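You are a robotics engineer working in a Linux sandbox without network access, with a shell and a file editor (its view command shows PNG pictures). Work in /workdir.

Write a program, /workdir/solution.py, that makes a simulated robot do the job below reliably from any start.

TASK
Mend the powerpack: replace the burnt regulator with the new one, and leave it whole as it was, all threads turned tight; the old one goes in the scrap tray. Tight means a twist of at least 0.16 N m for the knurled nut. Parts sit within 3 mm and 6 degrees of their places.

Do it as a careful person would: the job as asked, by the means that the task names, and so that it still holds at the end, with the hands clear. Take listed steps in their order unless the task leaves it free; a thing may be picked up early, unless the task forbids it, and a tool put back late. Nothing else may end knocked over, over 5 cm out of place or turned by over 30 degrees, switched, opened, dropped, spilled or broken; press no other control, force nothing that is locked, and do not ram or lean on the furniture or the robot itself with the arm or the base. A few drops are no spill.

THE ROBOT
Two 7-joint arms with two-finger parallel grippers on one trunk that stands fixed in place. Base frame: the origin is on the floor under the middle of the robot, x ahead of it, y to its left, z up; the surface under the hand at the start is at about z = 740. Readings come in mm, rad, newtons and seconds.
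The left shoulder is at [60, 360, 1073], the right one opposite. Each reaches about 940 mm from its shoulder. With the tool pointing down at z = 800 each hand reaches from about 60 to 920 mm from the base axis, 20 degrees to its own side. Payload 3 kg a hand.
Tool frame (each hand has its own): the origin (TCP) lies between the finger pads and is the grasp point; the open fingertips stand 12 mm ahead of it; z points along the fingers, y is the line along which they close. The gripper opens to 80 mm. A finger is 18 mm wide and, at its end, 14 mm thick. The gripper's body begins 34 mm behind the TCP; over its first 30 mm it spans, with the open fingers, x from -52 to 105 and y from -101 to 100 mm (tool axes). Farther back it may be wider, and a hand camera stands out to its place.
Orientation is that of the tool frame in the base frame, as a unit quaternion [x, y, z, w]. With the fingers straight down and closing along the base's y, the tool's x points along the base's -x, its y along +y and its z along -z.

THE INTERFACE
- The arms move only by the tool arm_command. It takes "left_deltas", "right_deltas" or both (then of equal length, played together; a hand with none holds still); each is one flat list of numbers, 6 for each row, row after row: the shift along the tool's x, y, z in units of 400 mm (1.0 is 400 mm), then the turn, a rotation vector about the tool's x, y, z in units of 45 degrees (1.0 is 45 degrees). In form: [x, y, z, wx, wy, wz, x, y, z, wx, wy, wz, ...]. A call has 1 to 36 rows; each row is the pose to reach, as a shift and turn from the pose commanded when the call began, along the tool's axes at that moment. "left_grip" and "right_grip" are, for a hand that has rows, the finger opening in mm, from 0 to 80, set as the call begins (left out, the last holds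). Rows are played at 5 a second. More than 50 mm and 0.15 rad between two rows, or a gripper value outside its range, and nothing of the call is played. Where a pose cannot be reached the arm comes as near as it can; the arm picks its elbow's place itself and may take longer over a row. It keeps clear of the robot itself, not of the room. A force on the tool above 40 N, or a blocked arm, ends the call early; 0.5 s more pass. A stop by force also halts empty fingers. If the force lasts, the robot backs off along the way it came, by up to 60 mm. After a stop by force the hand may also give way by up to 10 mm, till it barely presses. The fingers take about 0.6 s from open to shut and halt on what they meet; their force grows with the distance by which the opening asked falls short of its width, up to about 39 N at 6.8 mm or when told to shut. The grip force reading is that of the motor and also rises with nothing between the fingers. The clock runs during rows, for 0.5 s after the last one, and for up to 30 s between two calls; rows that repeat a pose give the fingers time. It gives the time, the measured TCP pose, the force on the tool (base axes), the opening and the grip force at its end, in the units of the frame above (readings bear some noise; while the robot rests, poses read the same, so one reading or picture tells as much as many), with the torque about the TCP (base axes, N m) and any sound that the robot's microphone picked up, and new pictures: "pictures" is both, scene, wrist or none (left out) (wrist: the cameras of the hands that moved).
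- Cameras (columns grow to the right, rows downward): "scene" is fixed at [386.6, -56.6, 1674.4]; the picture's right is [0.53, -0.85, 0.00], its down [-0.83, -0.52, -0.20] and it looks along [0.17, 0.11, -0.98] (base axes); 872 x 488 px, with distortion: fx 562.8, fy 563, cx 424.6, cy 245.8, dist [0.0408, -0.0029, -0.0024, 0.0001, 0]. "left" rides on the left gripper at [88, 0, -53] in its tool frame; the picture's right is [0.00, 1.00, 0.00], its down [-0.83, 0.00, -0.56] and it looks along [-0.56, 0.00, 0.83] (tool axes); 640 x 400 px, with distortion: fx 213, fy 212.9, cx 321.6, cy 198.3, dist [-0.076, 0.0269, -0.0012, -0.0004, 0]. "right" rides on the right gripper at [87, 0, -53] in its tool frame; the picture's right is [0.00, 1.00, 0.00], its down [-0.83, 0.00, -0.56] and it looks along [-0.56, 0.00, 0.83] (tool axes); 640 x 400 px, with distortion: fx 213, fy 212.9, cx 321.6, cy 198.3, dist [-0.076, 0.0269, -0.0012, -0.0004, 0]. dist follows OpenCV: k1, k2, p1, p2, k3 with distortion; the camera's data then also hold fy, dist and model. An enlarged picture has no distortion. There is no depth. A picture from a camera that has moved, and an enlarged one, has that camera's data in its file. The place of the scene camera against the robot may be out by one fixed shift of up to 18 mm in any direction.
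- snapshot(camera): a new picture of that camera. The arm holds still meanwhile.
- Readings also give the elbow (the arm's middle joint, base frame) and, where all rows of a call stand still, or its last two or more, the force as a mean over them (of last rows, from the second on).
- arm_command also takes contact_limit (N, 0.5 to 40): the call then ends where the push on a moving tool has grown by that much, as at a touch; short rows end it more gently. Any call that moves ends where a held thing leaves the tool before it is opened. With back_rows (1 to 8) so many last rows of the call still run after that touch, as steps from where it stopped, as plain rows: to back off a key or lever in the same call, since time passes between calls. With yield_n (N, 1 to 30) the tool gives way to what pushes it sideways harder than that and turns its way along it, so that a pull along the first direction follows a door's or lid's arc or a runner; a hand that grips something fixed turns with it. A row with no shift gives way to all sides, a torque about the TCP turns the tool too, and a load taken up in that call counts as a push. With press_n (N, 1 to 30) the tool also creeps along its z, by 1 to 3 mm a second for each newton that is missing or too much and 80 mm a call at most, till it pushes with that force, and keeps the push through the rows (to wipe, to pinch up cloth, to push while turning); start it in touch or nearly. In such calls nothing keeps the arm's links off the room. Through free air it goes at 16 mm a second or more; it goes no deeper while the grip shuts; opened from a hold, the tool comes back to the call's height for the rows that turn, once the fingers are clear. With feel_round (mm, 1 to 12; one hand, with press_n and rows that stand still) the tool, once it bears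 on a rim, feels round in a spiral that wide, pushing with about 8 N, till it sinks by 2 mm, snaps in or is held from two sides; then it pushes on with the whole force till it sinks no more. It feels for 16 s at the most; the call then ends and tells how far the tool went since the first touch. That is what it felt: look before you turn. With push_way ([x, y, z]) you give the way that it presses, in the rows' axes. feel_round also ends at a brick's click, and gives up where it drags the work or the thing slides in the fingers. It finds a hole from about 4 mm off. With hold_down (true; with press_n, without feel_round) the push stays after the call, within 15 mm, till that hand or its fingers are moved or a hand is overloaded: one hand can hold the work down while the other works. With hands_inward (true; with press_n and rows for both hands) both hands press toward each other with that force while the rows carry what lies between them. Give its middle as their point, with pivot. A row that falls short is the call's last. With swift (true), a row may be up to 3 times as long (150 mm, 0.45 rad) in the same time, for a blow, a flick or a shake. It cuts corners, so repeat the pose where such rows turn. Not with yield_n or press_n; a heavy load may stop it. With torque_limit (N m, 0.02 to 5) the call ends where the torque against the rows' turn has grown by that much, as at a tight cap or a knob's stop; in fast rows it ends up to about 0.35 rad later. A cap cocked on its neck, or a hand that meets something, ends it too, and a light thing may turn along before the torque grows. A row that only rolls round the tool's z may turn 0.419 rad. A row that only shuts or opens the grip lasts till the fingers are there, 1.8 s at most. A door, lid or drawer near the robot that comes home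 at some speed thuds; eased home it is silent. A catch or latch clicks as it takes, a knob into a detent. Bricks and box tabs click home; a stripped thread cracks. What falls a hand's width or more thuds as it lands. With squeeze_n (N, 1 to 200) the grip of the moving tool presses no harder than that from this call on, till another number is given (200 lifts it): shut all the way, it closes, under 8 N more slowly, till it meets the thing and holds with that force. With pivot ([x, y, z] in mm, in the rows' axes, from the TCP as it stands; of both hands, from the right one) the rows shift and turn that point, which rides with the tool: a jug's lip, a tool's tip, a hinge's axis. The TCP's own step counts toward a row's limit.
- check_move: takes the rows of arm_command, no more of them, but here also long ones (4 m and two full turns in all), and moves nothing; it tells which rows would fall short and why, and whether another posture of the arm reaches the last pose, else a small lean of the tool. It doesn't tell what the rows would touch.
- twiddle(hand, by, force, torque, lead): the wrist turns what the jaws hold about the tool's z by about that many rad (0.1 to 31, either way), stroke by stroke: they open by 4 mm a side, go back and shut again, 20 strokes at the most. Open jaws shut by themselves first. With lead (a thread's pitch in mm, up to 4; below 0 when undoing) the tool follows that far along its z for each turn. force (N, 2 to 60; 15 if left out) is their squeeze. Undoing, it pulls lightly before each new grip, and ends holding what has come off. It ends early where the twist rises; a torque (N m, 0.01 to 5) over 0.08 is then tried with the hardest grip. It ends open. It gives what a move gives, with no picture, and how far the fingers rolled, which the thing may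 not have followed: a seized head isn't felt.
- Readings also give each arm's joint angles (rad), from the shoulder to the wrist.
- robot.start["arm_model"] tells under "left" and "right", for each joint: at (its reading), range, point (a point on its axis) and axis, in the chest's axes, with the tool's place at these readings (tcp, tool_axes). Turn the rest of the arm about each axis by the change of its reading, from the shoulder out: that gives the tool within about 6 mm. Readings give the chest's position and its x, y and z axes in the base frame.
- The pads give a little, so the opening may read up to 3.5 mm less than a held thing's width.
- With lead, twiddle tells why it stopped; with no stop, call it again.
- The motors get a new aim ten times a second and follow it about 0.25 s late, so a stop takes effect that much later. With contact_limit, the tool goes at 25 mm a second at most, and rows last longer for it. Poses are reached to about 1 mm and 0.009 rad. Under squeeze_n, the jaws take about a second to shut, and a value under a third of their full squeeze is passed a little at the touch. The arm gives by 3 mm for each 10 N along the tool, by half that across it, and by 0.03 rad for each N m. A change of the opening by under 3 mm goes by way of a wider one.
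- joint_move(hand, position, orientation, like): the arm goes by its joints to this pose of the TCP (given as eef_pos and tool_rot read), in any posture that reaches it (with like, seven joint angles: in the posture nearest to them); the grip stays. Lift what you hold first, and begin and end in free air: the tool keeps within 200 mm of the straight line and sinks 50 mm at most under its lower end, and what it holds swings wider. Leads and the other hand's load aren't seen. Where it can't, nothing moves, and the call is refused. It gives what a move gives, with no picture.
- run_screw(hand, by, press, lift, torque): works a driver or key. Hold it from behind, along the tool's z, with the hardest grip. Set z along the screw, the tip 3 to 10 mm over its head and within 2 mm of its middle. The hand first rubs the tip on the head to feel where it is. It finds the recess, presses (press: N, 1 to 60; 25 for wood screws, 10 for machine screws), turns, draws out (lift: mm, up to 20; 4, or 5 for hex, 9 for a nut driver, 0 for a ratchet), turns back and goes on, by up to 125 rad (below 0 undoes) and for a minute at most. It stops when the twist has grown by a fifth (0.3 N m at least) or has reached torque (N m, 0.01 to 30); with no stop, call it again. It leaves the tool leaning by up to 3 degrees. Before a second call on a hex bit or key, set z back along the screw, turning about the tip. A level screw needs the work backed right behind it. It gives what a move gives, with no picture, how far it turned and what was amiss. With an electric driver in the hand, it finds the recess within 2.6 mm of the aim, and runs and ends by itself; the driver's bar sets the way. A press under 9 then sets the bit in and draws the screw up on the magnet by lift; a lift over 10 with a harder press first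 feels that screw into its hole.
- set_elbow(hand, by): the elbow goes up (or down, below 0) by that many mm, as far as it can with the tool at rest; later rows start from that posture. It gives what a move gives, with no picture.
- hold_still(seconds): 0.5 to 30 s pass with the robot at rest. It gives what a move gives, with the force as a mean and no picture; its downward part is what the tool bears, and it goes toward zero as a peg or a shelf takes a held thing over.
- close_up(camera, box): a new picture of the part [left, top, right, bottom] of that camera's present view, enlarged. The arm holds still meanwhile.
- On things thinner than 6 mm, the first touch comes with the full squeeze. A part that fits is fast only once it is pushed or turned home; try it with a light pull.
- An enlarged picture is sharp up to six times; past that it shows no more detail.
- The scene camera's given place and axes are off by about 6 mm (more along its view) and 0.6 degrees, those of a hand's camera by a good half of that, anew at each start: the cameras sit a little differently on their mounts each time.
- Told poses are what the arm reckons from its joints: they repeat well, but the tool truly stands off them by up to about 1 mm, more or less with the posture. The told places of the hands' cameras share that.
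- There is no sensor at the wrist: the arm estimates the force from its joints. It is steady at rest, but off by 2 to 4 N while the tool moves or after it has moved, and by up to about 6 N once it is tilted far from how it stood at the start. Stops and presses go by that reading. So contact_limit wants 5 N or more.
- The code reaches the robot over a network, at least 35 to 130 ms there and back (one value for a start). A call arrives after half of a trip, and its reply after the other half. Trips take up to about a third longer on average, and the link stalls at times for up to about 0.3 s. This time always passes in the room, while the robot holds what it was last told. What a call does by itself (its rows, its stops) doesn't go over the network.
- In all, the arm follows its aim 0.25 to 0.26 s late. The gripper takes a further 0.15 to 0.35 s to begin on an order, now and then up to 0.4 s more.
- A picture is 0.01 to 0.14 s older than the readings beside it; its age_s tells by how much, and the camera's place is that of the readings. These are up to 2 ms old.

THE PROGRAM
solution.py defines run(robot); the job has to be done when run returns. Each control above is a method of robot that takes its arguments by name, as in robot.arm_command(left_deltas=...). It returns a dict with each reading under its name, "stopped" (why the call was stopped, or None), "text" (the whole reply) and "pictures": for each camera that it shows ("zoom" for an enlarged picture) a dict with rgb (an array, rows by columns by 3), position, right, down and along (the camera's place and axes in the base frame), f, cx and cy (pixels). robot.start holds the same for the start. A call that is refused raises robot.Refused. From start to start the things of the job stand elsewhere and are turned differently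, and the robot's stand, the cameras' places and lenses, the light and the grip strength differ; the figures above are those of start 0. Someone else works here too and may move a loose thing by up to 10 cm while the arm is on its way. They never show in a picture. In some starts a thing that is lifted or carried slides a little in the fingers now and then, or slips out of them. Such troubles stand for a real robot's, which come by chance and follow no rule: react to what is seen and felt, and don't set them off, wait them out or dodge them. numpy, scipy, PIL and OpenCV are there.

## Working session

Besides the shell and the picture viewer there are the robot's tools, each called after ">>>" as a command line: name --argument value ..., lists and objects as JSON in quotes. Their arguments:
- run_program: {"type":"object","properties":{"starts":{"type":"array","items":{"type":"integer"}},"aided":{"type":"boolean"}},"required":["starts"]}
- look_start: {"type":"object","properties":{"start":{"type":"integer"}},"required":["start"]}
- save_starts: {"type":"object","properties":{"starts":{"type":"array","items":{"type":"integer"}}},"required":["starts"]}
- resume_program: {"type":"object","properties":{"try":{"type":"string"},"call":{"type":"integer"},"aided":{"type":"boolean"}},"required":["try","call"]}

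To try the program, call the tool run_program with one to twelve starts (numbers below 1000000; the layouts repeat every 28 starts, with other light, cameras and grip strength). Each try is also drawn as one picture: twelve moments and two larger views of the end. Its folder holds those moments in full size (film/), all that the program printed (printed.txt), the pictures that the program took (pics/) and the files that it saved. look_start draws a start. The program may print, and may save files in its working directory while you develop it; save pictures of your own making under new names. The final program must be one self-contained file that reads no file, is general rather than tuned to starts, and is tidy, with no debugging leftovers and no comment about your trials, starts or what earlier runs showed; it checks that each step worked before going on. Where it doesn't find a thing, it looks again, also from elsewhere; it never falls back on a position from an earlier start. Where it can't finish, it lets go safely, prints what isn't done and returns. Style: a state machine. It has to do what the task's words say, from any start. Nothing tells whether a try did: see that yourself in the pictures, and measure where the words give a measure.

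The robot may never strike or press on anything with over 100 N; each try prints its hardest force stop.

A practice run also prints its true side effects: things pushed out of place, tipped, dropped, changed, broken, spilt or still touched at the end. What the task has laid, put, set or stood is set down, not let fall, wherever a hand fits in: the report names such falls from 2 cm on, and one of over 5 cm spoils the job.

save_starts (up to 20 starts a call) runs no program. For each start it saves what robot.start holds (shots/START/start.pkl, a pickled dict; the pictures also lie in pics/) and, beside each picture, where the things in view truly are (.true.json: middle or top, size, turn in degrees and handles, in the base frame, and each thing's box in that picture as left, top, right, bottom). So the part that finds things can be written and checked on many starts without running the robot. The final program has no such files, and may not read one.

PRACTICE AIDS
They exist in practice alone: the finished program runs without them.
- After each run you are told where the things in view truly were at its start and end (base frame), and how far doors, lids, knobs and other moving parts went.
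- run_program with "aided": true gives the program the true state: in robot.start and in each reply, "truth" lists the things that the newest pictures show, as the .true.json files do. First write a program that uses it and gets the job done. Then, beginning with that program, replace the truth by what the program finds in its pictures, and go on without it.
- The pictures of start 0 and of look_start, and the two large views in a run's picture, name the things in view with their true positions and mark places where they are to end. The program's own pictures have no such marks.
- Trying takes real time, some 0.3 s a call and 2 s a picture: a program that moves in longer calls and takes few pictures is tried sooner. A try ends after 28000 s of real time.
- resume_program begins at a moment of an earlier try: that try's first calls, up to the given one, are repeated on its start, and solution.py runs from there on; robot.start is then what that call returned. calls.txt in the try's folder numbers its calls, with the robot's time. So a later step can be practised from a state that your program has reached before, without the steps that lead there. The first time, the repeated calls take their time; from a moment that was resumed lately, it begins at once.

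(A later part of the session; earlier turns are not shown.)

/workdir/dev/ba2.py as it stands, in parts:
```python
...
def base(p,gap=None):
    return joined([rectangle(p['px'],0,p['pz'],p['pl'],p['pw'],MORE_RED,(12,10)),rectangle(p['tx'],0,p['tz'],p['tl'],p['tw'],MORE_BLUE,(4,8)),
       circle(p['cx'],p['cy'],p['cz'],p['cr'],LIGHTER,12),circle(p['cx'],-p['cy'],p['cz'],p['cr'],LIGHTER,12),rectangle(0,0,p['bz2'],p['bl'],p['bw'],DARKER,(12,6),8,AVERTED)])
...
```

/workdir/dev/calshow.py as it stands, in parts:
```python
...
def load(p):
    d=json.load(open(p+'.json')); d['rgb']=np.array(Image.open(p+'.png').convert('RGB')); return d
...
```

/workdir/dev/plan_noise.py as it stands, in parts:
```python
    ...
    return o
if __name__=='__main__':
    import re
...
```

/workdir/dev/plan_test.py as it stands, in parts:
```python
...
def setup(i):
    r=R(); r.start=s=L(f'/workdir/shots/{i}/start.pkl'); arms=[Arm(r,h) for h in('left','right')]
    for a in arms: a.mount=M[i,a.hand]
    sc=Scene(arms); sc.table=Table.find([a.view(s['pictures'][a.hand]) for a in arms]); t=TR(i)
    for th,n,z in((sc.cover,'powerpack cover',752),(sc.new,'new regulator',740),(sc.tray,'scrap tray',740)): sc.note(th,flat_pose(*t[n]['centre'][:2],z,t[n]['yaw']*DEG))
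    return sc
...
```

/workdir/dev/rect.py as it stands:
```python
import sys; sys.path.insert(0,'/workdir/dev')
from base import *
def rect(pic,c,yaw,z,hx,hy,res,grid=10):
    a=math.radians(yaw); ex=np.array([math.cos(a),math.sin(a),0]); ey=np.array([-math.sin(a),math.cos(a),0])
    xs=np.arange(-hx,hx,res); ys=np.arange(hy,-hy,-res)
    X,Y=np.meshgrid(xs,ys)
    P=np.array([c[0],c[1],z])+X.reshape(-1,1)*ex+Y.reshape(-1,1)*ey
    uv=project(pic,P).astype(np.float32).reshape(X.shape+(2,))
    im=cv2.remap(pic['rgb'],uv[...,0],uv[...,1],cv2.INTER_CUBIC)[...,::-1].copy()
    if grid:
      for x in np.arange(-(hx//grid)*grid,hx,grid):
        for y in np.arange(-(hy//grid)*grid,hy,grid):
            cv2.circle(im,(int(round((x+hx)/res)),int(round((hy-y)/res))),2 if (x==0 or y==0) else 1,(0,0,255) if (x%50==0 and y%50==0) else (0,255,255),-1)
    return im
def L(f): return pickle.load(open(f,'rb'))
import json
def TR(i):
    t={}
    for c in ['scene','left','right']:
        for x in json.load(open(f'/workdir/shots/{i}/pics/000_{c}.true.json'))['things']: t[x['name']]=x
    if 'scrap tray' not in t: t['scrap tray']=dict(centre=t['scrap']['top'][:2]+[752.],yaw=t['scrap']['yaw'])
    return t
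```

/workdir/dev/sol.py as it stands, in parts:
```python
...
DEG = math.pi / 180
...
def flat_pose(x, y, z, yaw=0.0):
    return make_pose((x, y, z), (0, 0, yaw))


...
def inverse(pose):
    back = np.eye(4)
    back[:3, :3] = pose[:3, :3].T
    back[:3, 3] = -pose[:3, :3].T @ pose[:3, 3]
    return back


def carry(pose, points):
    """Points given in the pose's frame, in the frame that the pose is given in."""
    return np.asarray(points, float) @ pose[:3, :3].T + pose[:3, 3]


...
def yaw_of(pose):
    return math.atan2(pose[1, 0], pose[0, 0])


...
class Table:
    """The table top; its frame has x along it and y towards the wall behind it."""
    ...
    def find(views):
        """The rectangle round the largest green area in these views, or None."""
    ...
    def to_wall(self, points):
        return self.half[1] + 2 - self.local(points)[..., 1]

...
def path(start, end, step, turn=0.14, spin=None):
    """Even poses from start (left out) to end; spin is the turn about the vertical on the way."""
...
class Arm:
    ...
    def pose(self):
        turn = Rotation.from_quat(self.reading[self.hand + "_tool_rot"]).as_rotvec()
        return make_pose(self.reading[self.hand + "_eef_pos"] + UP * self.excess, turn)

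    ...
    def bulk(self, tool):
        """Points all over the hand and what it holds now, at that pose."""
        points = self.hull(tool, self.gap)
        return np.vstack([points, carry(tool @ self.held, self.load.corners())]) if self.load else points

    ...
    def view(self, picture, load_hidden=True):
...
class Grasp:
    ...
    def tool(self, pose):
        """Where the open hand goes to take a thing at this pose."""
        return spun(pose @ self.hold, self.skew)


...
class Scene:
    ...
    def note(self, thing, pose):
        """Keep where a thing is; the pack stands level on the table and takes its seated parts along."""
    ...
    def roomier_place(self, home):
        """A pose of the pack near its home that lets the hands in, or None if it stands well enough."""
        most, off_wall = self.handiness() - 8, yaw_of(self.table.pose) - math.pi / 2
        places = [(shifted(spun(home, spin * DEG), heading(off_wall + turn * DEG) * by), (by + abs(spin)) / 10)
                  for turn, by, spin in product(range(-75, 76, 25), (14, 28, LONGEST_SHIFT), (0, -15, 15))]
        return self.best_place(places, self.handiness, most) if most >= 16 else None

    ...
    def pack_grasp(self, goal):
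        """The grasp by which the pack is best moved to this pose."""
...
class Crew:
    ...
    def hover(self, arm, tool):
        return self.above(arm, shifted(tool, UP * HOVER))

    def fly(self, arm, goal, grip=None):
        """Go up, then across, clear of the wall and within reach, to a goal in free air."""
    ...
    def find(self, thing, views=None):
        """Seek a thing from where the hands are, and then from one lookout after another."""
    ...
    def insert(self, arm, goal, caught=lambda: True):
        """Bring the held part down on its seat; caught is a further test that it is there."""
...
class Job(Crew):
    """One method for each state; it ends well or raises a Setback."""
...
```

>>> run_program --starts '[257,125548,634673,761122,205603,596400,940997,93942,85011,509128,286025,837402]'

```text
start 257: the program ran to its end; ended at 499 s after 356 calls; force stops 0; side effects: none; picture: runs/049_start257/film.png
truly, at the start (base frame, mm): powerpack base middle [729.0, -59.0, 776.0], turned -150.0 degrees; new regulator middle [596.0, -151.0, 748.0], turned -89.0 degrees; powerpack cover middle [729.0, -59.0, 785.0], turned -150.0 degrees; knurled nut middle [741.0, -52.0, 812.0], turned -150.0 degrees; scrap top [859.0, 124.0, 744.0], turned -135.0 degrees
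truly, at the end (base frame, mm): powerpack base middle [729.0, -59.0, 776.0], turned -150.0 degrees; new regulator middle [690.0, -82.0, 769.0], turned -150.0 degrees; powerpack cover middle [730.0, -58.0, 785.0], turned -150.0 degrees; knurled nut middle [741.0, -52.0, 812.0], turned -167.0 degrees; burnt regulator middle [850.0, 119.0, 752.0], turned 134.0 degrees; scrap top [859.0, 124.0, 744.0], turned -135.0 degrees
The powerpack is mended.

start 125548: the program ran to its end; ended at 574 s after 423 calls; force stops 0; side effects: none; picture: runs/049_start125548/film.png
truly, at the start (base frame, mm): powerpack base middle [661.0, -102.0, 776.0], turned -143.0 degrees; new regulator middle [594.0, 120.0, 748.0], turned -56.0 degrees; powerpack cover middle [661.0, -102.0, 785.0], turned -143.0 degrees; knurled nut middle [672.0, -93.0, 812.0], turned -143.0 degrees; scrap top [767.0, 67.0, 744.0], turned -73.0 degrees; scrap tray middle [767.0, 67.0, 752.0], turned -73.0 degrees
truly, at the end (base frame, mm): powerpack base middle [659.0, -102.0, 776.0], turned -144.0 degrees; new regulator middle [622.0, -129.0, 769.0], turned -144.0 degrees; powerpack cover middle [658.0, -102.0, 785.0], turned -144.0 degrees; knurled nut middle [670.0, -94.0, 812.0], turned -157.0 degrees; burnt regulator middle [761.0, 84.0, 752.0], turned -163.0 degrees; scrap top [767.0, 67.0, 744.0], turned -73.0 degrees
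The powerpack is mended.

start 634673: the program ran to its end; ended at 499 s after 349 calls; force stops 0; side effects: none; picture: runs/049_start634673/film.png
truly, at the start (base frame, mm): powerpack base middle [663.0, 24.0, 776.0], turned -102.0 degrees; new regulator middle [449.0, -106.0, 748.0], turned -93.0 degrees; powerpack cover middle [663.0, 24.0, 785.0], turned -102.0 degrees; knurled nut middle [666.0, 37.0, 812.0], turned -102.0 degrees; scrap top [753.0, 230.0, 744.0], turned -135.0 degrees; scrap tray middle [753.0, 230.0, 752.0], turned -135.0 degrees
truly, at the end (base frame, mm): powerpack base middle [663.0, 24.0, 776.0], turned -102.0 degrees; heat sink middle [653.0, -21.0, 788.0], turned -102.0 degrees; powerpack cover middle [662.0, 24.0, 785.0], turned -102.0 degrees; knurled nut middle [666.0, 37.0, 812.0], turned -117.0 degrees; burnt regulator middle [751.0, 230.0, 752.0], turned 45.0 degrees; scrap top [753.0, 230.0, 744.0], turned -135.0 degrees
Setback while trying to lay the heat sink aside: the left arm stopped lowering the heat sink: stopped in row 19 (left hand): the force on the tool changed by as much as was asked; the commanded pose now lies on the row's line, as far along as the tool got.
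The powerpack is mended.

start 761122: the program ran to its end; ended at 571 s after 406 calls; force stops 0; side effects: none; picture: runs/049_start761122/film.png
truly, at the start (base frame, mm): powerpack base middle [739.0, -51.0, 776.0], turned -73.0 degrees; new regulator middle [591.0, -200.0, 748.0], turned 120.0 degrees; powerpack cover middle [739.0, -51.0, 785.0], turned -73.0 degrees; knurled nut middle [735.0, -38.0, 812.0], turned -73.0 degrees; scrap top [894.0, 88.0, 744.0], turned -135.0 degrees; scrap tray middle [894.0, 88.0, 752.0], turned -135.0 degrees
truly, at the end (base frame, mm): powerpack base middle [741.0, -51.0, 776.0], turned -74.0 degrees; new regulator middle [754.0, -94.0, 769.0], turned -74.0 degrees; powerpack cover middle [741.0, -50.0, 785.0], turned -74.0 degrees; knurled nut middle [737.0, -37.0, 812.0], turned -101.0 degrees; burnt regulator middle [874.0, 82.0, 752.0], turned 134.0 degrees; scrap top [895.0, 88.0, 744.0], turned -135.0 degrees
Setback while trying to seat the new regulator: the right arm stopped on its way: stopped in row 9 (right hand): the held thing left the tool; the commanded pose is now the measured one.
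The powerpack is mended.

start 205603: the program ran to its end; ended at 549 s after 390 calls; force stops 0; side effects: none; picture: runs/049_start205603/film.png
truly, at the start (base frame, mm): powerpack base middle [786.0, -69.0, 776.0], turned -151.0 degrees; new regulator middle [579.0, 36.0, 748.0], turned -163.0 degrees; powerpack cover middle [786.0, -69.0, 785.0], turned -151.0 degrees; knurled nut middle [798.0, -63.0, 812.0], turned -151.0 degrees; scrap top [824.0, 159.0, 744.0], turned -135.0 degrees
truly, at the end (base frame, mm): powerpack base middle [786.0, -69.0, 776.0], turned -152.0 degrees; new regulator middle [746.0, -90.0, 769.0], turned -152.0 degrees; powerpack cover middle [786.0, -69.0, 785.0], turned -152.0 degrees; knurled nut middle [799.0, -62.0, 812.0], turned -172.0 degrees; burnt regulator middle [811.0, 148.0, 752.0], turned 135.0 degrees; scrap top [824.0, 159.0, 744.0], turned -135.0 degrees
The powerpack is mended.

start 596400: the program ran to its end; ended at 653 s after 496 calls; force stops 0; side effects: none; picture: runs/049_start596400/film.png
truly, at the start (base frame, mm): powerpack base middle [741.0, -23.0, 776.0], turned -160.0 degrees; new regulator middle [471.0, 40.0, 748.0], turned -61.0 degrees; powerpack cover middle [741.0, -23.0, 785.0], turned -160.0 degrees; knurled nut middle [755.0, -18.0, 812.0], turned -160.0 degrees; scrap top [639.0, 126.0, 744.0], turned -7.0 degrees; scrap tray middle [639.0, 126.0, 752.0], turned -7.0 degrees
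truly, at the end (base frame, mm): powerpack base middle [740.0, -23.0, 776.0], turned -160.0 degrees; new regulator middle [697.0, -39.0, 769.0], turned -160.0 degrees; powerpack cover middle [740.0, -24.0, 785.0], turned -160.0 degrees; knurled nut middle [753.0, -19.0, 812.0], turned -51.0 degrees; burnt regulator middle [638.0, 127.0, 752.0], turned 173.0 degrees; scrap top [639.0, 126.0, 744.0], turned -7.0 degrees
The powerpack is mended.

start 940997: the program ran to its end; ended at 521 s after 405 calls; force stops 0; side effects: none; picture: runs/049_start940997/film.png
truly, at the start (base frame, mm): powerpack base middle [638.0, -39.0, 776.0], turned -177.0 degrees; new regulator middle [394.0, 18.0, 748.0], turned -143.0 degrees; powerpack cover middle [638.0, -39.0, 785.0], turned -177.0 degrees; knurled nut middle [652.0, -38.0, 812.0], turned -177.0 degrees; scrap top [503.0, 106.0, 744.0], turned -131.0 degrees; scrap tray middle [503.0, 106.0, 752.0], turned -131.0 degrees
truly, at the end (base frame, mm): powerpack base middle [639.0, -40.0, 776.0], turned -178.0 degrees; new regulator middle [593.0, -42.0, 769.0], turned -178.0 degrees; powerpack cover middle [639.0, -40.0, 785.0], turned -178.0 degrees; knurled nut middle [653.0, -39.0, 812.0], turned -98.0 degrees; burnt regulator middle [503.0, 105.0, 752.0], turned -131.0 degrees; scrap top [503.0, 106.0, 744.0], turned -131.0 degrees
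The powerpack is mended.

start 93942: the program ran to its end; ended at 529 s after 374 calls; force stops 0; side effects: none; picture: runs/049_start93942/film.png
truly, at the start (base frame, mm): powerpack base middle [715.0, -18.0, 776.0], turned -141.0 degrees; new regulator middle [542.0, -29.0, 748.0], turned -128.0 degrees; powerpack cover middle [715.0, -18.0, 785.0], turned -141.0 degrees; knurled nut middle [726.0, -9.0, 812.0], turned -141.0 degrees; scrap top [859.0, 124.0, 744.0], turned -135.0 degrees
truly, at the end (base frame, mm): powerpack base middle [715.0, -17.0, 776.0], turned -141.0 degrees; new regulator middle [680.0, -46.0, 769.0], turned -141.0 degrees; heat sink middle [680.0, -46.0, 788.0], turned -141.0 degrees; powerpack cover middle [716.0, -17.0, 785.0], turned -141.0 degrees; knurled nut middle [726.0, -9.0, 812.0], turned -166.0 degrees; burnt regulator middle [851.0, 118.0, 752.0], turned 134.0 degrees; scrap top [859.0, 124.0, 744.0], turned -135.0 degrees
Setback while trying to seat the heat sink: the heat sink was not where it had been seen.
The powerpack is mended.

start 85011: the program ran to its end; ended at 543 s after 378 calls; force stops 0; side effects: none; picture: runs/049_start85011/film.png
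truly, at the start (base frame, mm): powerpack base middle [521.0, -556.0, 776.0], turned -171.0 degrees; new regulator middle [328.0, -490.0, 748.0], turned 130.0 degrees; powerpack cover middle [521.0, -556.0, 785.0], turned -171.0 degrees; knurled nut middle [535.0, -554.0, 812.0], turned -171.0 degrees; scrap top [527.0, -393.0, 744.0], turned -33.0 degrees; scrap tray middle [527.0, -393.0, 752.0], turned -33.0 degrees
truly, at the end (base frame, mm): powerpack base middle [521.0, -557.0, 776.0], turned -172.0 degrees; new regulator middle [476.0, -564.0, 769.0], turned -172.0 degrees; powerpack cover middle [522.0, -557.0, 785.0], turned -172.0 degrees; knurled nut middle [535.0, -555.0, 812.0], turned -138.0 degrees; burnt regulator middle [526.0, -393.0, 752.0], turned 147.0 degrees; scrap top [527.0, -393.0, 744.0], turned -33.0 degrees
Setback while trying to lay the heat sink aside: the right arm stopped on its way: stopped in row 5 (right hand): the held thing left the tool; the commanded pose is now the measured one.
The powerpack is mended.

start 509128: the program ran to its end; ended at 579 s after 434 calls; force stops 1, the hardest at 40 N; side effects: none; picture: runs/049_start509128/film.png
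truly, at the start (base frame, mm): powerpack base middle [697.0, -63.0, 776.0], turned -93.0 degrees; new regulator middle [538.0, -124.0, 748.0], turned 80.0 degrees; powerpack cover middle [697.0, -63.0, 785.0], turned -93.0 degrees; knurled nut middle [697.0, -49.0, 812.0], turned -93.0 degrees; scrap top [626.0, 108.0, 744.0], turned 30.0 degrees; scrap tray middle [626.0, 108.0, 752.0], turned 30.0 degrees
truly, at the end (base frame, mm): powerpack base middle [697.0, -63.0, 776.0], turned -93.0 degrees; new regulator middle [695.0, -108.0, 769.0], turned -93.0 degrees; powerpack cover middle [697.0, -63.0, 785.0], turned -93.0 degrees; knurled nut middle [697.0, -49.0, 812.0], turned 173.0 degrees; burnt regulator middle [610.0, 100.0, 752.0], turned -60.0 degrees; scrap top [626.0, 108.0, 744.0], turned 30.0 degrees
Setback while trying to draw the pack off the wall if the hands need the room: the right arm stopped on its way: stopped in row 3 (right hand): the force on the tool passed its limit at 40 N (the readings are from after the stop); the commanded pose is now the measured one.
The powerpack is mended.

start 286025: the program ran to its end; ended at 487 s after 356 calls; force stops 0; side effects: none; picture: runs/049_start286025/film.png
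truly, at the start (base frame, mm): powerpack base middle [729.0, -59.0, 776.0], turned -150.0 degrees; new regulator middle [596.0, -151.0, 748.0], turned -89.0 degrees; powerpack cover middle [729.0, -59.0, 785.0], turned -150.0 degrees; knurled nut middle [741.0, -52.0, 812.0], turned -150.0 degrees; scrap top [859.0, 124.0, 744.0], turned -135.0 degrees; scrap tray middle [859.0, 124.0, 752.0], turned -135.0 degrees
truly, at the end (base frame, mm): powerpack base middle [730.0, -59.0, 776.0], turned -150.0 degrees; new regulator middle [690.0, -82.0, 769.0], turned -149.0 degrees; powerpack cover middle [730.0, -59.0, 785.0], turned -150.0 degrees; knurled nut middle [742.0, -52.0, 812.0], turned -161.0 degrees; burnt regulator middle [845.0, 111.0, 752.0], turned 135.0 degrees; scrap top [859.0, 124.0, 744.0], turned -135.0 degrees
The powerpack is mended.

start 837402: the program ran to its end; ended at 445 s after 401 calls; force stops 0; side effects: none; picture: runs/049_start837402/film.png
truly, at the start (base frame, mm): powerpack base middle [650.0, 20.0, 776.0], turned -110.0 degrees; new regulator middle [676.0, -220.0, 748.0], turned -114.0 degrees; powerpack cover middle [650.0, 20.0, 785.0], turned -110.0 degrees; knurled nut middle [655.0, 33.0, 812.0], turned -110.0 degrees; scrap top [859.0, 124.0, 744.0], turned -135.0 degrees
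truly, at the end (base frame, mm): powerpack base middle [650.0, 20.0, 776.0], turned -110.0 degrees; new regulator middle [676.0, -220.0, 748.0], turned -114.0 degrees; heat sink middle [765.0, -106.0, 751.0], turned -126.0 degrees; powerpack cover middle [515.0, -129.0, 773.0], turned -50.0 degrees; knurled nut middle [753.0, 177.0, 747.0], turned -85.0 degrees; burnt regulator middle [894.0, -23.0, 748.0], turned 61.0 degrees; scrap top [859.0, 124.0, 744.0], turned -135.0 degrees
Setback while trying to put the burnt regulator in the scrap tray: the burnt regulator has slipped from the fingers.
Setback while trying to put the burnt regulator in the scrap tray: the burnt regulator was not where it had been seen.
Setback while trying to put the burnt regulator in the scrap tray: no room can be made round the burnt regulator.
Setback while trying to put the burnt regulator in the scrap tray: no room can be made round the burnt regulator.
Setback while trying to put the burnt regulator in the scrap tray: no room can be made round the burnt regulator.
Setback while trying to put the burnt regulator in the scrap tray: no room can be made round the burnt regulator.
Setback while trying to put the burnt regulator in the scrap tray: no room can be made round the burnt regulator.
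Setback while trying to put the burnt regulator in the scrap tray: no room can be made round the burnt regulator.
Setback while trying to put the burnt regulator in the scrap tray: no room can be made round the burnt regulator.
Not done: put the burnt regulator in the scrap tray; seat the new regulator; seat the heat sink; seat the cover; start the nut on its thread; turn the nut tight.
```

View /workdir/runs/049_start837402/film.png

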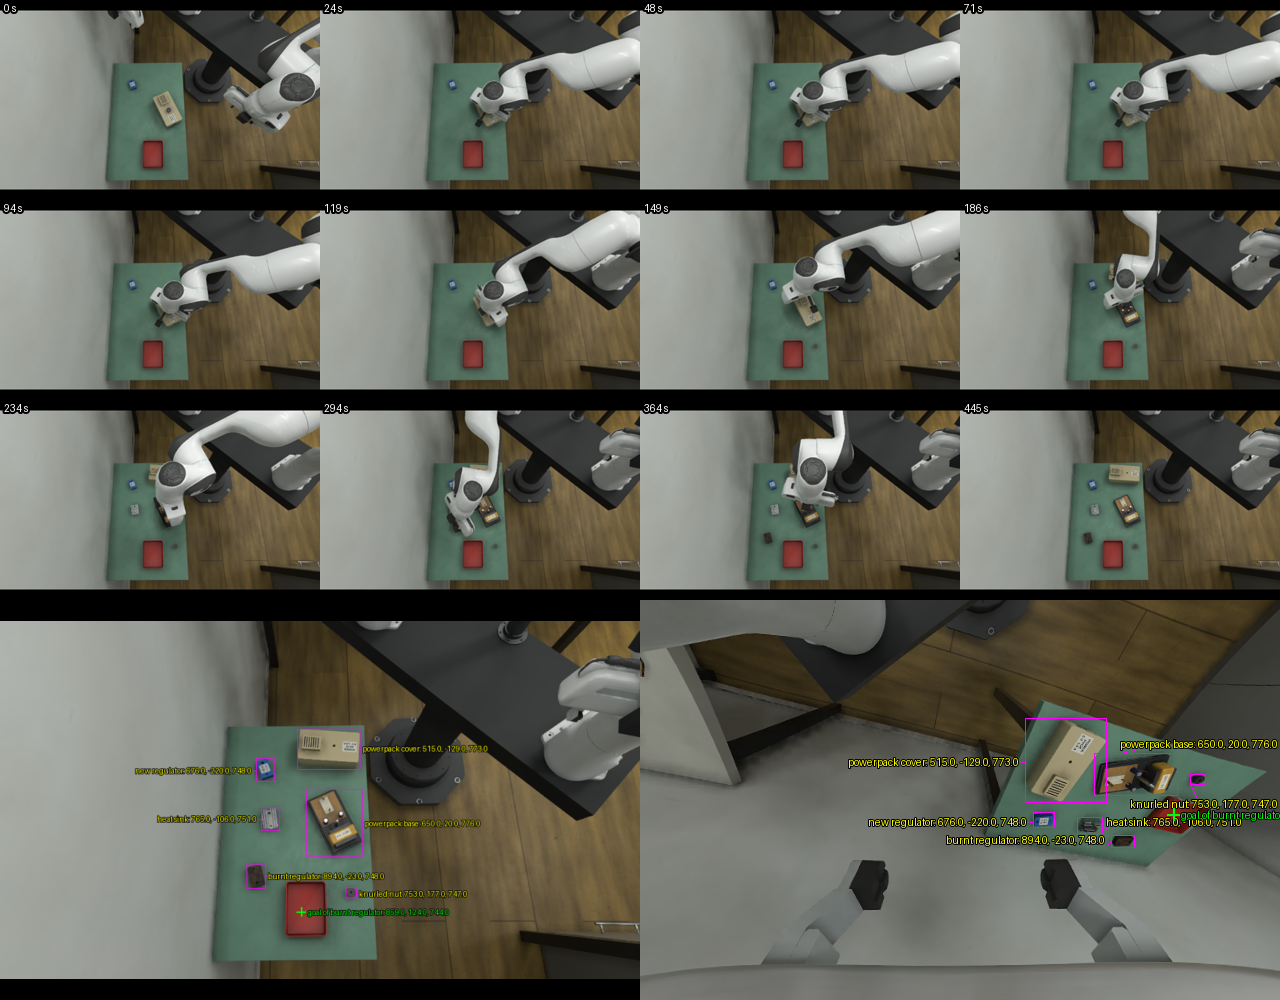

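```bash
cd /workdir; head -30 runs/049_start509128/calls.txt | tr '\n' ';'; echo; ls runs/049_start509128/pics | head -40 | tr '\n' ' '; echo; sed -n '150,260p' runs/049_start837402/calls.txt | tr '\n' ';'; cat dev/hemmed.py | head -40
```

```text
1 0.1 s close_up;2 0.3 s close_up;3 0.4 s snapshot;4 0.5 s snapshot;5 2.2 s close_up;6 2.9 s close_up;7 3.4 s close_up;8 3.6 s close_up;9 3.8 s close_up;10 4.0 s close_up;11 4.1 s close_up;12 4.3 s close_up;13 10.6 s arm_command;14 11.4 s set_elbow;15 12.5 s arm_command;16 17.1 s arm_command;17 18.0 s arm_command;18 18.1 s close_up;19 18.2 s close_up;20 19.7 s arm_command;21 19.7 s close_up;22 21.5 s arm_command;23 22.5 s arm_command;24 24.3 s arm_command;25 26.4 s arm_command;26 29.6 s arm_command;27 30.7 s arm_command;28 32.1 s arm_command;29 33.1 s arm_command;30 33.2 s close_up;
000_left.json 000_left.png 000_right.json 000_right.png 000_scene.json 000_scene.png 001_zoom.json 001_zoom.png 002_zoom.json 002_zoom.png 003_left.json 003_left.png 004_right.json 004_right.png 005_zoom.json 005_zoom.png 006_zoom.json 006_zoom.png 007_zoom.json 007_zoom.png 008_zoom.json 008_zoom.png 009_zoom.json 009_zoom.png 010_zoom.json 010_zoom.png 011_zoom.json 011_zoom.png 012_zoom.json 012_zoom.png 020_zoom.json 020_zoom.png 021_zoom.json 021_zoom.png 023_zoom.json 023_zoom.png 034_zoom.json 034_zoom.png 039_zoom.json 039_zoom.png 
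150 215.5 s arm_command;151 215.7 s close_up;152 217.5 s arm_command;153 218.8 s arm_command;154 220.6 s arm_command;155 221.8 s arm_command;156 223.0 s arm_command;157 223.2 s snapshot;158 223.9 s close_up;159 225.5 s close_up;160 227.1 s close_up;161 228.6 s close_up;162 229.9 s close_up;163 234.1 s arm_command;164 234.2 s snapshot;165 234.9 s close_up;166 236.2 s close_up;167 237.7 s close_up;168 240.9 s arm_command;169 241.0 s close_up;170 243.2 s arm_command;171 243.3 s close_up;172 248.9 s arm_command;173 250.0 s set_elbow;174 254.0 s arm_command;175 254.1 s close_up;176 255.8 s arm_command;177 255.9 s close_up;178 257.8 s arm_command;179 259.2 s arm_command;180 260.2 s arm_command;181 261.8 s arm_command;182 262.0 s close_up;183 266.3 s arm_command;184 268.9 s arm_command;185 270.6 s arm_command;186 270.7 s close_up;187 275.2 s arm_command;188 275.4 s close_up;189 277.7 s arm_command;190 279.1 s arm_command;191 280.6 s arm_command;192 282.0 s arm_command;193 282.1 s snapshot;194 282.8 s close_up;195 287.1 s arm_command;196 289.5 s arm_command;197 290.5 s arm_command;198 290.7 s close_up;199 294.4 s arm_command;200 296.3 s arm_command;201 296.5 s close_up;202 298.1 s arm_command;203 298.3 s close_up;204 300.6 s arm_command;205 301.6 s arm_command;206 301.9 s snapshot;207 305.1 s arm_command;208 305.3 s snapshot;209 305.6 s close_up;210 305.8 s snapshot;211 306.0 s close_up;212 306.3 s snapshot;213 307.7 s arm_command;214 307.8 s snapshot;215 310.1 s arm_command;216 310.3 s snapshot;217 311.0 s close_up;218 311.3 s snapshot;219 311.5 s close_up;220 311.6 s close_up;221 311.8 s close_up;222 313.7 s arm_command;223 313.8 s snapshot;224 314.0 s close_up;225 314.2 s snapshot;226 314.5 s close_up;227 314.7 s close_up;228 314.9 s close_up;229 315.1 s snapshot;230 315.8 s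 close_up;231 319.3 s arm_command;232 319.5 s close_up;233 321.7 s arm_command;234 321.8 s close_up;235 323.9 s snapshot;236 324.2 s close_up;237 326.4 s arm_command;238 326.5 s snapshot;239 326.8 s close_up;240 327.0 s snapshot;241 327.3 s close_up;242 327.6 s snapshot;243 328.9 s arm_command;244 329.1 s snapshot;245 331.5 s arm_command;246 331.6 s snapshot;247 332.3 s close_up;248 332.7 s snapshot;249 332.9 s close_up;250 333.0 s close_up;251 333.2 s close_up;252 335.1 s arm_command;253 335.2 s snapshot;254 335.5 s close_up;255 335.6 s snapshot;256 335.9 s close_up;257 336.1 s close_up;258 336.3 s close_up;259 338.6 s arm_command;260 338.7 s close_up;

_block, _freed = {}, set()
_takes = Scene.takes
def _takes2(self, part):
    want = {"FIT_SINK": self.sink, "START_NUT": self.nut}.get(_now.get("state"))
    if part is want and not part.seated and part.name not in _freed:
        stood = _block.setdefault(part.name, self.base.pose)
        if apart(stood, self.base.pose) < 22 or self.cover.seated: return []
    return _takes(self, part)
Scene.takes = _takes2
_wrap(Crew, "take", after=lambda r, s, thing, grasp: thing.name in _block and _freed.add(thing.name))
_wrap(Scene, "place_off", after=lambda p, s, part: _say("PLACE_OFF", part.name, _r(offset(s.base.pose, p)[:2], 0)))
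_wrap(Scene, "pack_grasp", after=lambda g, s, goal: _say("PACK_GRASP", s.grip_of_pack().name, g.arm.hand, "turn %.0f lean %.0f cost %.0f" % (yaw_of(g.hold) / DEG, g.lean / DEG, g.cost), "to go", _r(offset(s.base.pose, goal) * [1, 1, 1, 57, 57, 57])))
```

```bash
cd /workdir && ls runs/049_start837402/pics/*.png | sed 's|.*/||' | awk -F_ '$1>=165 && $1<=250' | tr '\n' ' '; cat dev/mont.py; ls runs/049_start837402/film
```

```text
166_zoom.png 172_zoom.png 178_zoom.png 179_zoom.png 181_zoom.png 188_left.png 189_zoom.png 190_zoom.png 191_zoom.png 192_zoom.png 193_zoom.png 196_left.png 197_zoom.png 198_zoom.png 199_zoom.png 201_zoom.png 203_zoom.png 208_zoom.png 210_zoom.png 215_zoom.png 220_zoom.png 222_zoom.png 228_right.png 229_zoom.png 233_zoom.png 237_zoom.png 239_zoom.png 242_right.png 244_right.png 245_zoom.png 246_right.png 247_zoom.png 248_right.png 250_right.png import sys,cv2,numpy as np,os
out=sys.argv[1]; cols=int(sys.argv[2]); sc=float(sys.argv[3]); ims=[]
for f in sys.argv[4:]:
    im=cv2.imread(f); im=cv2.resize(im,(int(640*sc),int(400*sc)),interpolation=cv2.INTER_AREA)
    cv2.putText(im,os.path.basename(f)[:-4],(4,16),0,0.5,(0,255,255),1); ims.append(im)
while len(ims)%cols: ims.append(np.zeros_like(ims[0]))
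cv2.imwrite(out,np.vstack([np.hstack(ims[i:i+cols]) for i in range(0,len(ims),cols)]))
00_0s.png
01_24s.png
02_48s.png
03_71s.png
04_94s.png
05_119s.png
06_149s.png
07_186s.png
08_234s.png
09_294s.png
10_364s.png
11_445s.png
```

```bash
cd /workdir/runs/049_start837402/pics && python3 /workdir/dev/mont.py /tmp/m.png 4 0.6 181_zoom.png 188_left.png 196_left.png 201_zoom.png 208_zoom.png 215_zoom.png 222_zoom.png 228_right.png 229_zoom.png 233_zoom.png 237_zoom.png 239_zoom.png 242_right.png 244_right.png 245_zoom.png 246_right.png; for f in 208 210 215 220 222 228 229 233 237 239 242; do python3 -c "
import json,glob,numpy as np
j=json.load(open(glob.glob('$f'+'_*.json')[0])); p=np.array(j['position']); d=np.array(j['along'])+np.array(j['right'])*(320-j['cx'])/j['f']+np.array(j['down'])*(200-j['cy'])/j['f']
print('$f',p,(p+d*(750-p[2])/d[2]).round())"; done
```

```text
208 [490.6 108.8 868.5] [568.  35. 750.]
210 [491.5 108.8 810.9] [574.  31. 750.]
215 [491.9 109.3 884.1] [ 783. -172.  750.]
220 [831.  -37.2 953.9] [808. -27. 750.]
222 [830.5 -37.2 866.3] [817. -32. 750.]
228 [830.5 -37.1 946.5] [862. -53. 750.]
229 [830.4 -37.1 946.5] [823. -34. 750.]
233 [674.3 -89.6 899.5] [817. -34. 750.]
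237 [736.1  18.1 854.4] [821. -28. 750.]
239 [735.   19.  784.7] [814. -25. 750.]
242 [734.8  19.3 854.3] [926. -94. 750.]
```

View /tmp/m.png

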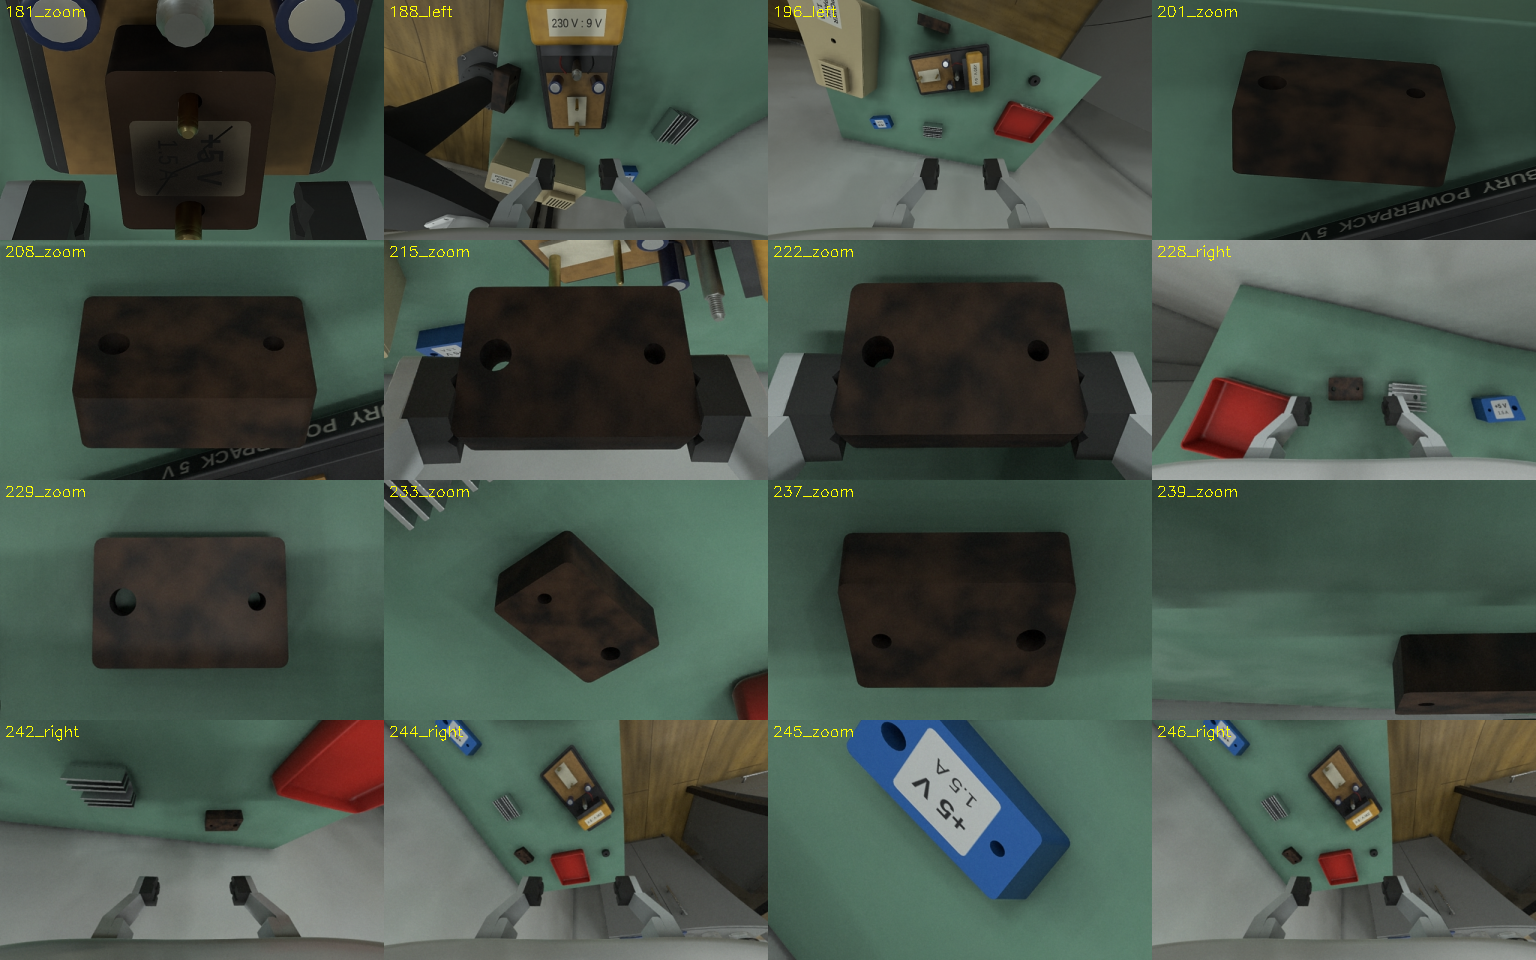

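View /workdir/runs/049_start509128/film.png

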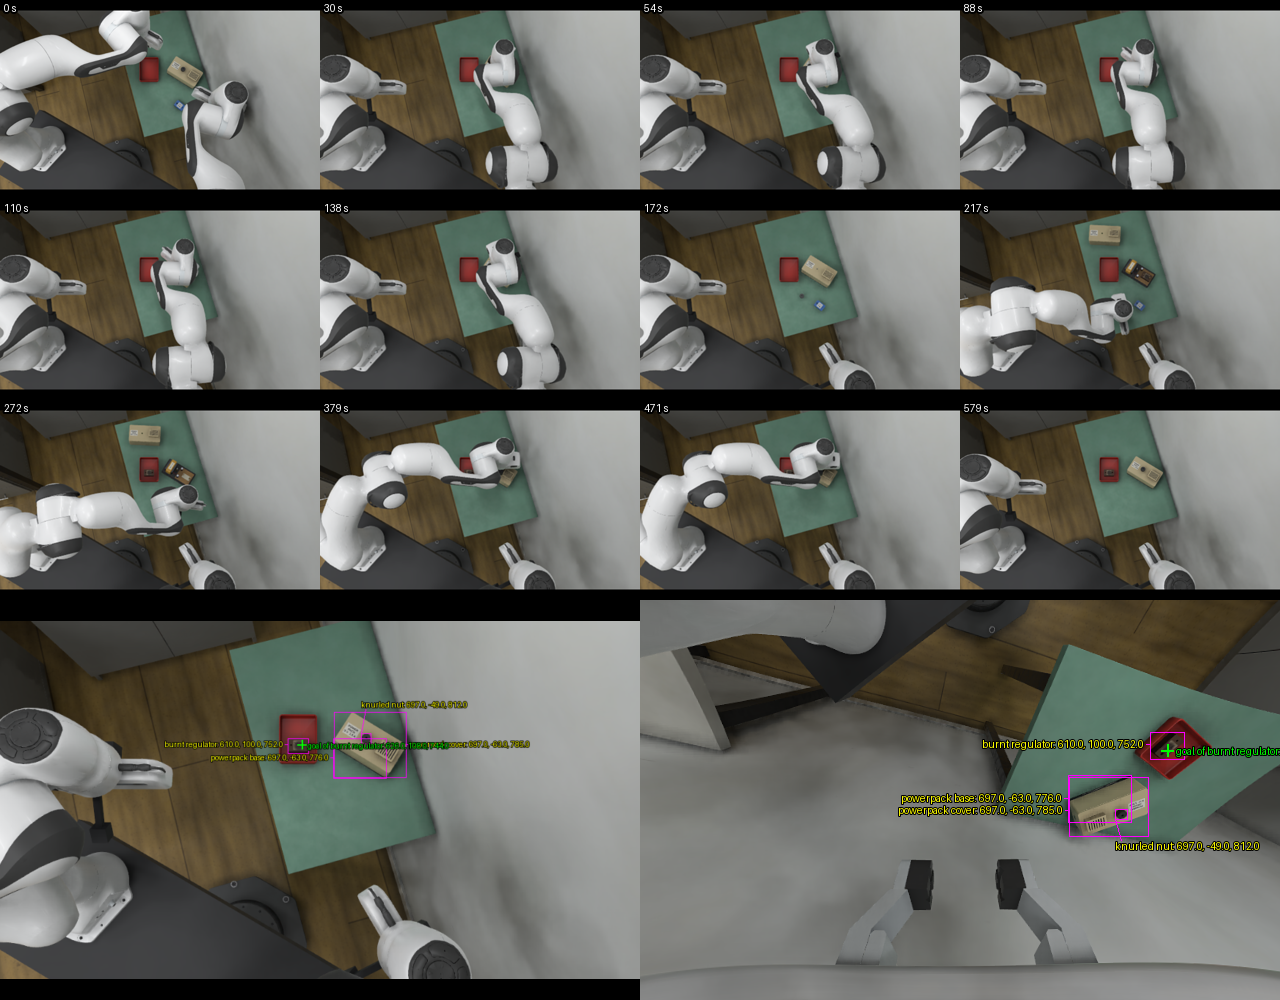

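>>> save_starts --starts '[509128,634673,837402]'

```text
shots/509128: start.pkl, pics/000_scene.true.json, pics/000_right.true.json, pics/000_left.true.json
shots/634673: start.pkl, pics/000_scene.true.json, pics/000_right.true.json, pics/000_left.true.json
shots/837402: start.pkl, pics/000_scene.true.json, pics/000_right.true.json, pics/000_left.true.json
```

```bash
cd /workdir && cat > /tmp/w.py <<'E'
import sys; sys.path.insert(0,'/workdir/dev')
from rect import L,TR
from sol import *
import glob
np.set_printoptions(suppress=True,precision=0,linewidth=200)
class R: pass
def job_of(i):
    r=R(); r.start=s=L(f'/workdir/shots/{i}/start.pkl'); job=Job(r); sc=job.scene
    sc.table=Table.find([a.view(s['pictures'][a.hand]) for a in job.arms]); t=TR(i)
    for th,n,z in((sc.cover,'powerpack cover',752),(sc.new,'new regulator',740),(sc.tray,'scrap tray',740)): sc.note(th,flat_pose(*t[n]['centre'][:2],z,t[n]['yaw']*DEG))
    return job
if __name__=='__main__':
    for d in sorted(glob.glob('/workdir/shots/*'),key=lambda d:int(d.split('/')[-1])):
        i=int(d.split('/')[-1]); job=job_of(i); T=job.scene.table
        w=[T.to_wall(a.bulk(a.pose)).min() for a in job.arms]
        if min(w)<60: print(i,i%28,np.array(w),job.arms[1].pose[:3,3],'table',T.pose[:2,3],round(yaw_of(T.pose)/DEG),T.half)
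    job=job_of(509128); sc=job.scene; arm=job.arms[1]; T=sc.table
    job.arms[0].parked=True
    goal=sc.roomier_place(sc.base.pose); g=sc.pack_grasp(goal); print(g.arm.hand)
    def play(poses,grip=None,**k):
        for p in poses:
            b=arm.bulk(p); k=np.argmin(T.to_wall(b)); print(p[:3,3],round(yaw_of(p)/DEG),'wall %.1f'%T.to_wall(b).min(),carry(inverse(p),b[k]))
        raise SystemExit
    arm.play=play
    b=arm.bulk(arm.pose); k=np.argmin(T.to_wall(b)); print('start',T.to_wall(b).min(),carry(inverse(arm.pose),b[k]),arm.elbow,T.to_wall(np.array(arm.elbow)),arm.reading['right_joint angles'])
    job.fly(arm,job.hover(arm,g.tool(sc.nut.pose)))
E
python3 /tmp/w.py
```

```text
1 1 [357.  49.] [ 430. -225. 1034.] table [630.  74.] -135 [320. 205.]
8 8 [138.  47.] [ 432. -221. 1052.] table [634.  74.] -135 [317. 201.]
10 10 [430.  39.] [ 577. -239. 1069.] table [703.   7.] -135 [315. 211.]
13 13 [332.  11.] [ 511. -264. 1053.] table [667.  41.] -135 [320. 202.]
16 16 [401.  -4.] [ 579. -286. 1026.] table [699.   5.] -135 [317. 204.]
17 17 [487.   1.] [ 650. -216. 1068.] table [702.   6.] -135 [317. 208.]
22 22 [364.  59.] [ 504. -272. 1073.] table [698.   4.] -135 [317. 204.]
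23 23 [456.  30.] [ 643. -174. 1087.] table [698.   8.] -135 [315. 205.]
25 25 [384.  52.] [ 436. -214. 1019.] table [630.  76.] -135 [321. 204.]
900 4 [338.  53.] [ 455. -263. 1090.] table [666.  38.] -135 [320. 202.]
901 5 [410.  11.] [ 588. -327. 1016.] table [738. -24.] -135 [320. 206.]
902 6 [505.  26.] [ 650. -243. 1081.] table [732. -24.] -135 [317. 209.]
903 7 [288.  25.] [ 535. -144.  999.] table [628.  72.] -135 [314. 198.]
904 8 [199.  43.] [ 403. -269. 1006.] table [630.  64.] -134 [319. 199.]
906 10 [337.  54.] [ 510. -275. 1080.] table [698.   2.] -135 [317. 201.]
907 11 [514.  30.] [ 662. -221. 1011.] table [726. -26.] -135 [315. 207.]
908 12 [338.  52.] [ 562. -232. 1014.] table [706.   4.] -135 [315. 202.]
909 13 [301.   4.] [ 524. -259. 1000.] table [665.  39.] -135 [316. 200.]
912 16 [362.  39.] [ 563. -245. 1061.] table [701.   2.] -135 [314. 201.]
915 19 [364.  45.] [ 554. -241. 1035.] table [703.   6.] -135 [318. 201.]
916 20 [311.  32.] [ 474. -206. 1022.] table [630.  70.] -135 [314. 204.]
918 22 [238.   2.] [ 545. -314. 1087.] table [702.  -2.] -135 [320. 198.]
509128 4 [226.   7.] [ 562. -235. 1011.] table [672.  32.] -134 [312. 201.]
634673 25 [324.  -7.] [ 516. -210. 1081.] table [632.  74.] -135 [315. 199.]
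837402 6 [496.  39.] [ 567. -312. 1097.] table [730. -28.] -135 [313. 209.]
right
start 6.785468855553461 [ -78.  -47. -105.] [133.9, -341.0, 1389.9] 326.6964199884227 [0.169, -0.019, 0.075, 2.257, 0.002, 0.901, 0.243]
[ 575. -218. 1000.] -172 wall 7.9 [ -47.  -78. -105.]
[ 586. -200.  989.] -164 wall 6.8 [ -15. -101.  -34.]
[ 598. -183.  977.] -156 wall 6.8 [ -15. -101.  -34.]
[ 610. -166.  966.] -148 wall 6.8 [ -15. -101.  -34.]
[ 624. -150.  955.] -140 wall 7.8 [ -15. -101.  -34.]
[ 636. -134.  944.] -133 wall 11.4 [  15. -101.  -75.]
[ 648. -117.  933.] -125 wall 13.7 [  15. -101.  -75.]
[ 661. -100.  922.] -117 wall 18.0 [  15. -101.  -75.]
[673. -83. 911.] -109 wall 24.2 [  15. -101.  -75.]
[685. -66. 900.] -101 wall 32.2 [  15. -101.  -75.]
```

```bash
cd /workdir/runs/049_start634673 && sed -n '120,165p' calls.txt | tr '\n' ';'; echo; python3 - <<'E'
import glob,json,numpy as np
calls=[l.split() for l in open('calls.txt')]
pc=[c for c in calls if c[3] in('close_up','snapshot')]
fs=sorted(glob.glob('pics/*.json'))[3:]
for c,f in zip(pc,fs):
    if 125<int(c[0])<165:
        j=json.load(open(f)); print(c[0],c[1],f,j['position'],np.round(j['along'],2))
E
```

```text
120 166.0 s arm_command;121 167.0 s arm_command;122 167.1 s close_up;123 171.6 s arm_command;124 171.7 s close_up;125 171.8 s close_up;126 173.3 s arm_command;127 173.3 s close_up;128 175.2 s arm_command;129 176.9 s arm_command;130 178.1 s arm_command;131 179.2 s arm_command;132 179.3 s close_up;133 183.8 s arm_command;134 183.9 s close_up;135 188.5 s arm_command;136 189.6 s arm_command;137 191.1 s arm_command;138 192.3 s arm_command;139 192.4 s snapshot;140 192.8 s close_up;141 196.8 s arm_command;142 196.8 s close_up;143 198.6 s close_up;144 201.6 s arm_command;145 201.7 s close_up;146 201.8 s close_up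;147 203.3 s arm_command;148 203.3 s close_up;149 205.1 s arm_command;150 206.5 s arm_command;151 208.3 s arm_command;152 209.4 s arm_command;153 209.5 s close_up;154 214.0 s arm_command;155 214.0 s close_up;156 214.9 s arm_command;157 214.9 s close_up;158 219.2 s arm_command;159 219.3 s close_up;160 221.8 s arm_command;161 223.1 s arm_command;162 224.6 s arm_command;163 225.8 s arm_command;164 225.8 s close_up;165 226.0 s close_up;
127 173.3 pics/154_zoom.json [671.3, 63.8, 872.6] [-0.12 -0.55 -0.83]
132 179.3 pics/159_zoom.json [671.7, 64.5, 907.5] [-0.12 -0.55 -0.82]
134 183.9 pics/162_zoom.json [556.9, 183.6, 908.2] [ 0.38  0.42 -0.83]
139 192.4 pics/167_left.json [557.1, 183.7, 899.4] [ 0.38  0.42 -0.83]
140 192.8 pics/168_zoom.json [557.2, 183.5, 899.4] [ 0.38  0.42 -0.83]
142 196.8 pics/171_zoom.json [534.1, 279.8, 900.1] [ 0.53 -0.19 -0.83]
143 198.6 pics/172_zoom.json [534.0, 279.6, 900.1] [ 0.53 -0.19 -0.83]
145 201.7 pics/174_zoom.json [671.5, 63.2, 902.1] [-0.12 -0.55 -0.82]
146 201.8 pics/175_zoom.json [671.3, 63.4, 901.9] [-0.12 -0.55 -0.82]
148 203.3 pics/177_zoom.json [671.6, 63.8, 853.8] [-0.12 -0.55 -0.82]
153 209.5 pics/183_zoom.json [672.0, 64.2, 905.6] [-0.12 -0.55 -0.82]
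155 214.0 pics/185_zoom.json [694.9, 170.2, 907.4] [ 0.4   0.39 -0.83]
157 214.9 pics/187_zoom.json [691.3, 169.7, 908.0] [ 0.39  0.39 -0.83]
159 219.3 pics/189_zoom.json [690.9, 169.9, 823.6] [ 0.39  0.39 -0.83]
164 225.8 pics/195_zoom.json [690.9, 169.5, 900.3] [ 0.39  0.4  -0.83]
```

```bash
cd /workdir/runs/049_start634673/pics && python3 /workdir/dev/mont.py /tmp/m.png 3 0.75 159_zoom.png 162_zoom.png 167_left.png 168_zoom.png 171_zoom.png 172_zoom.png 175_zoom.png 183_zoom.png ../film/07*.png
```

```text
(no output)
```

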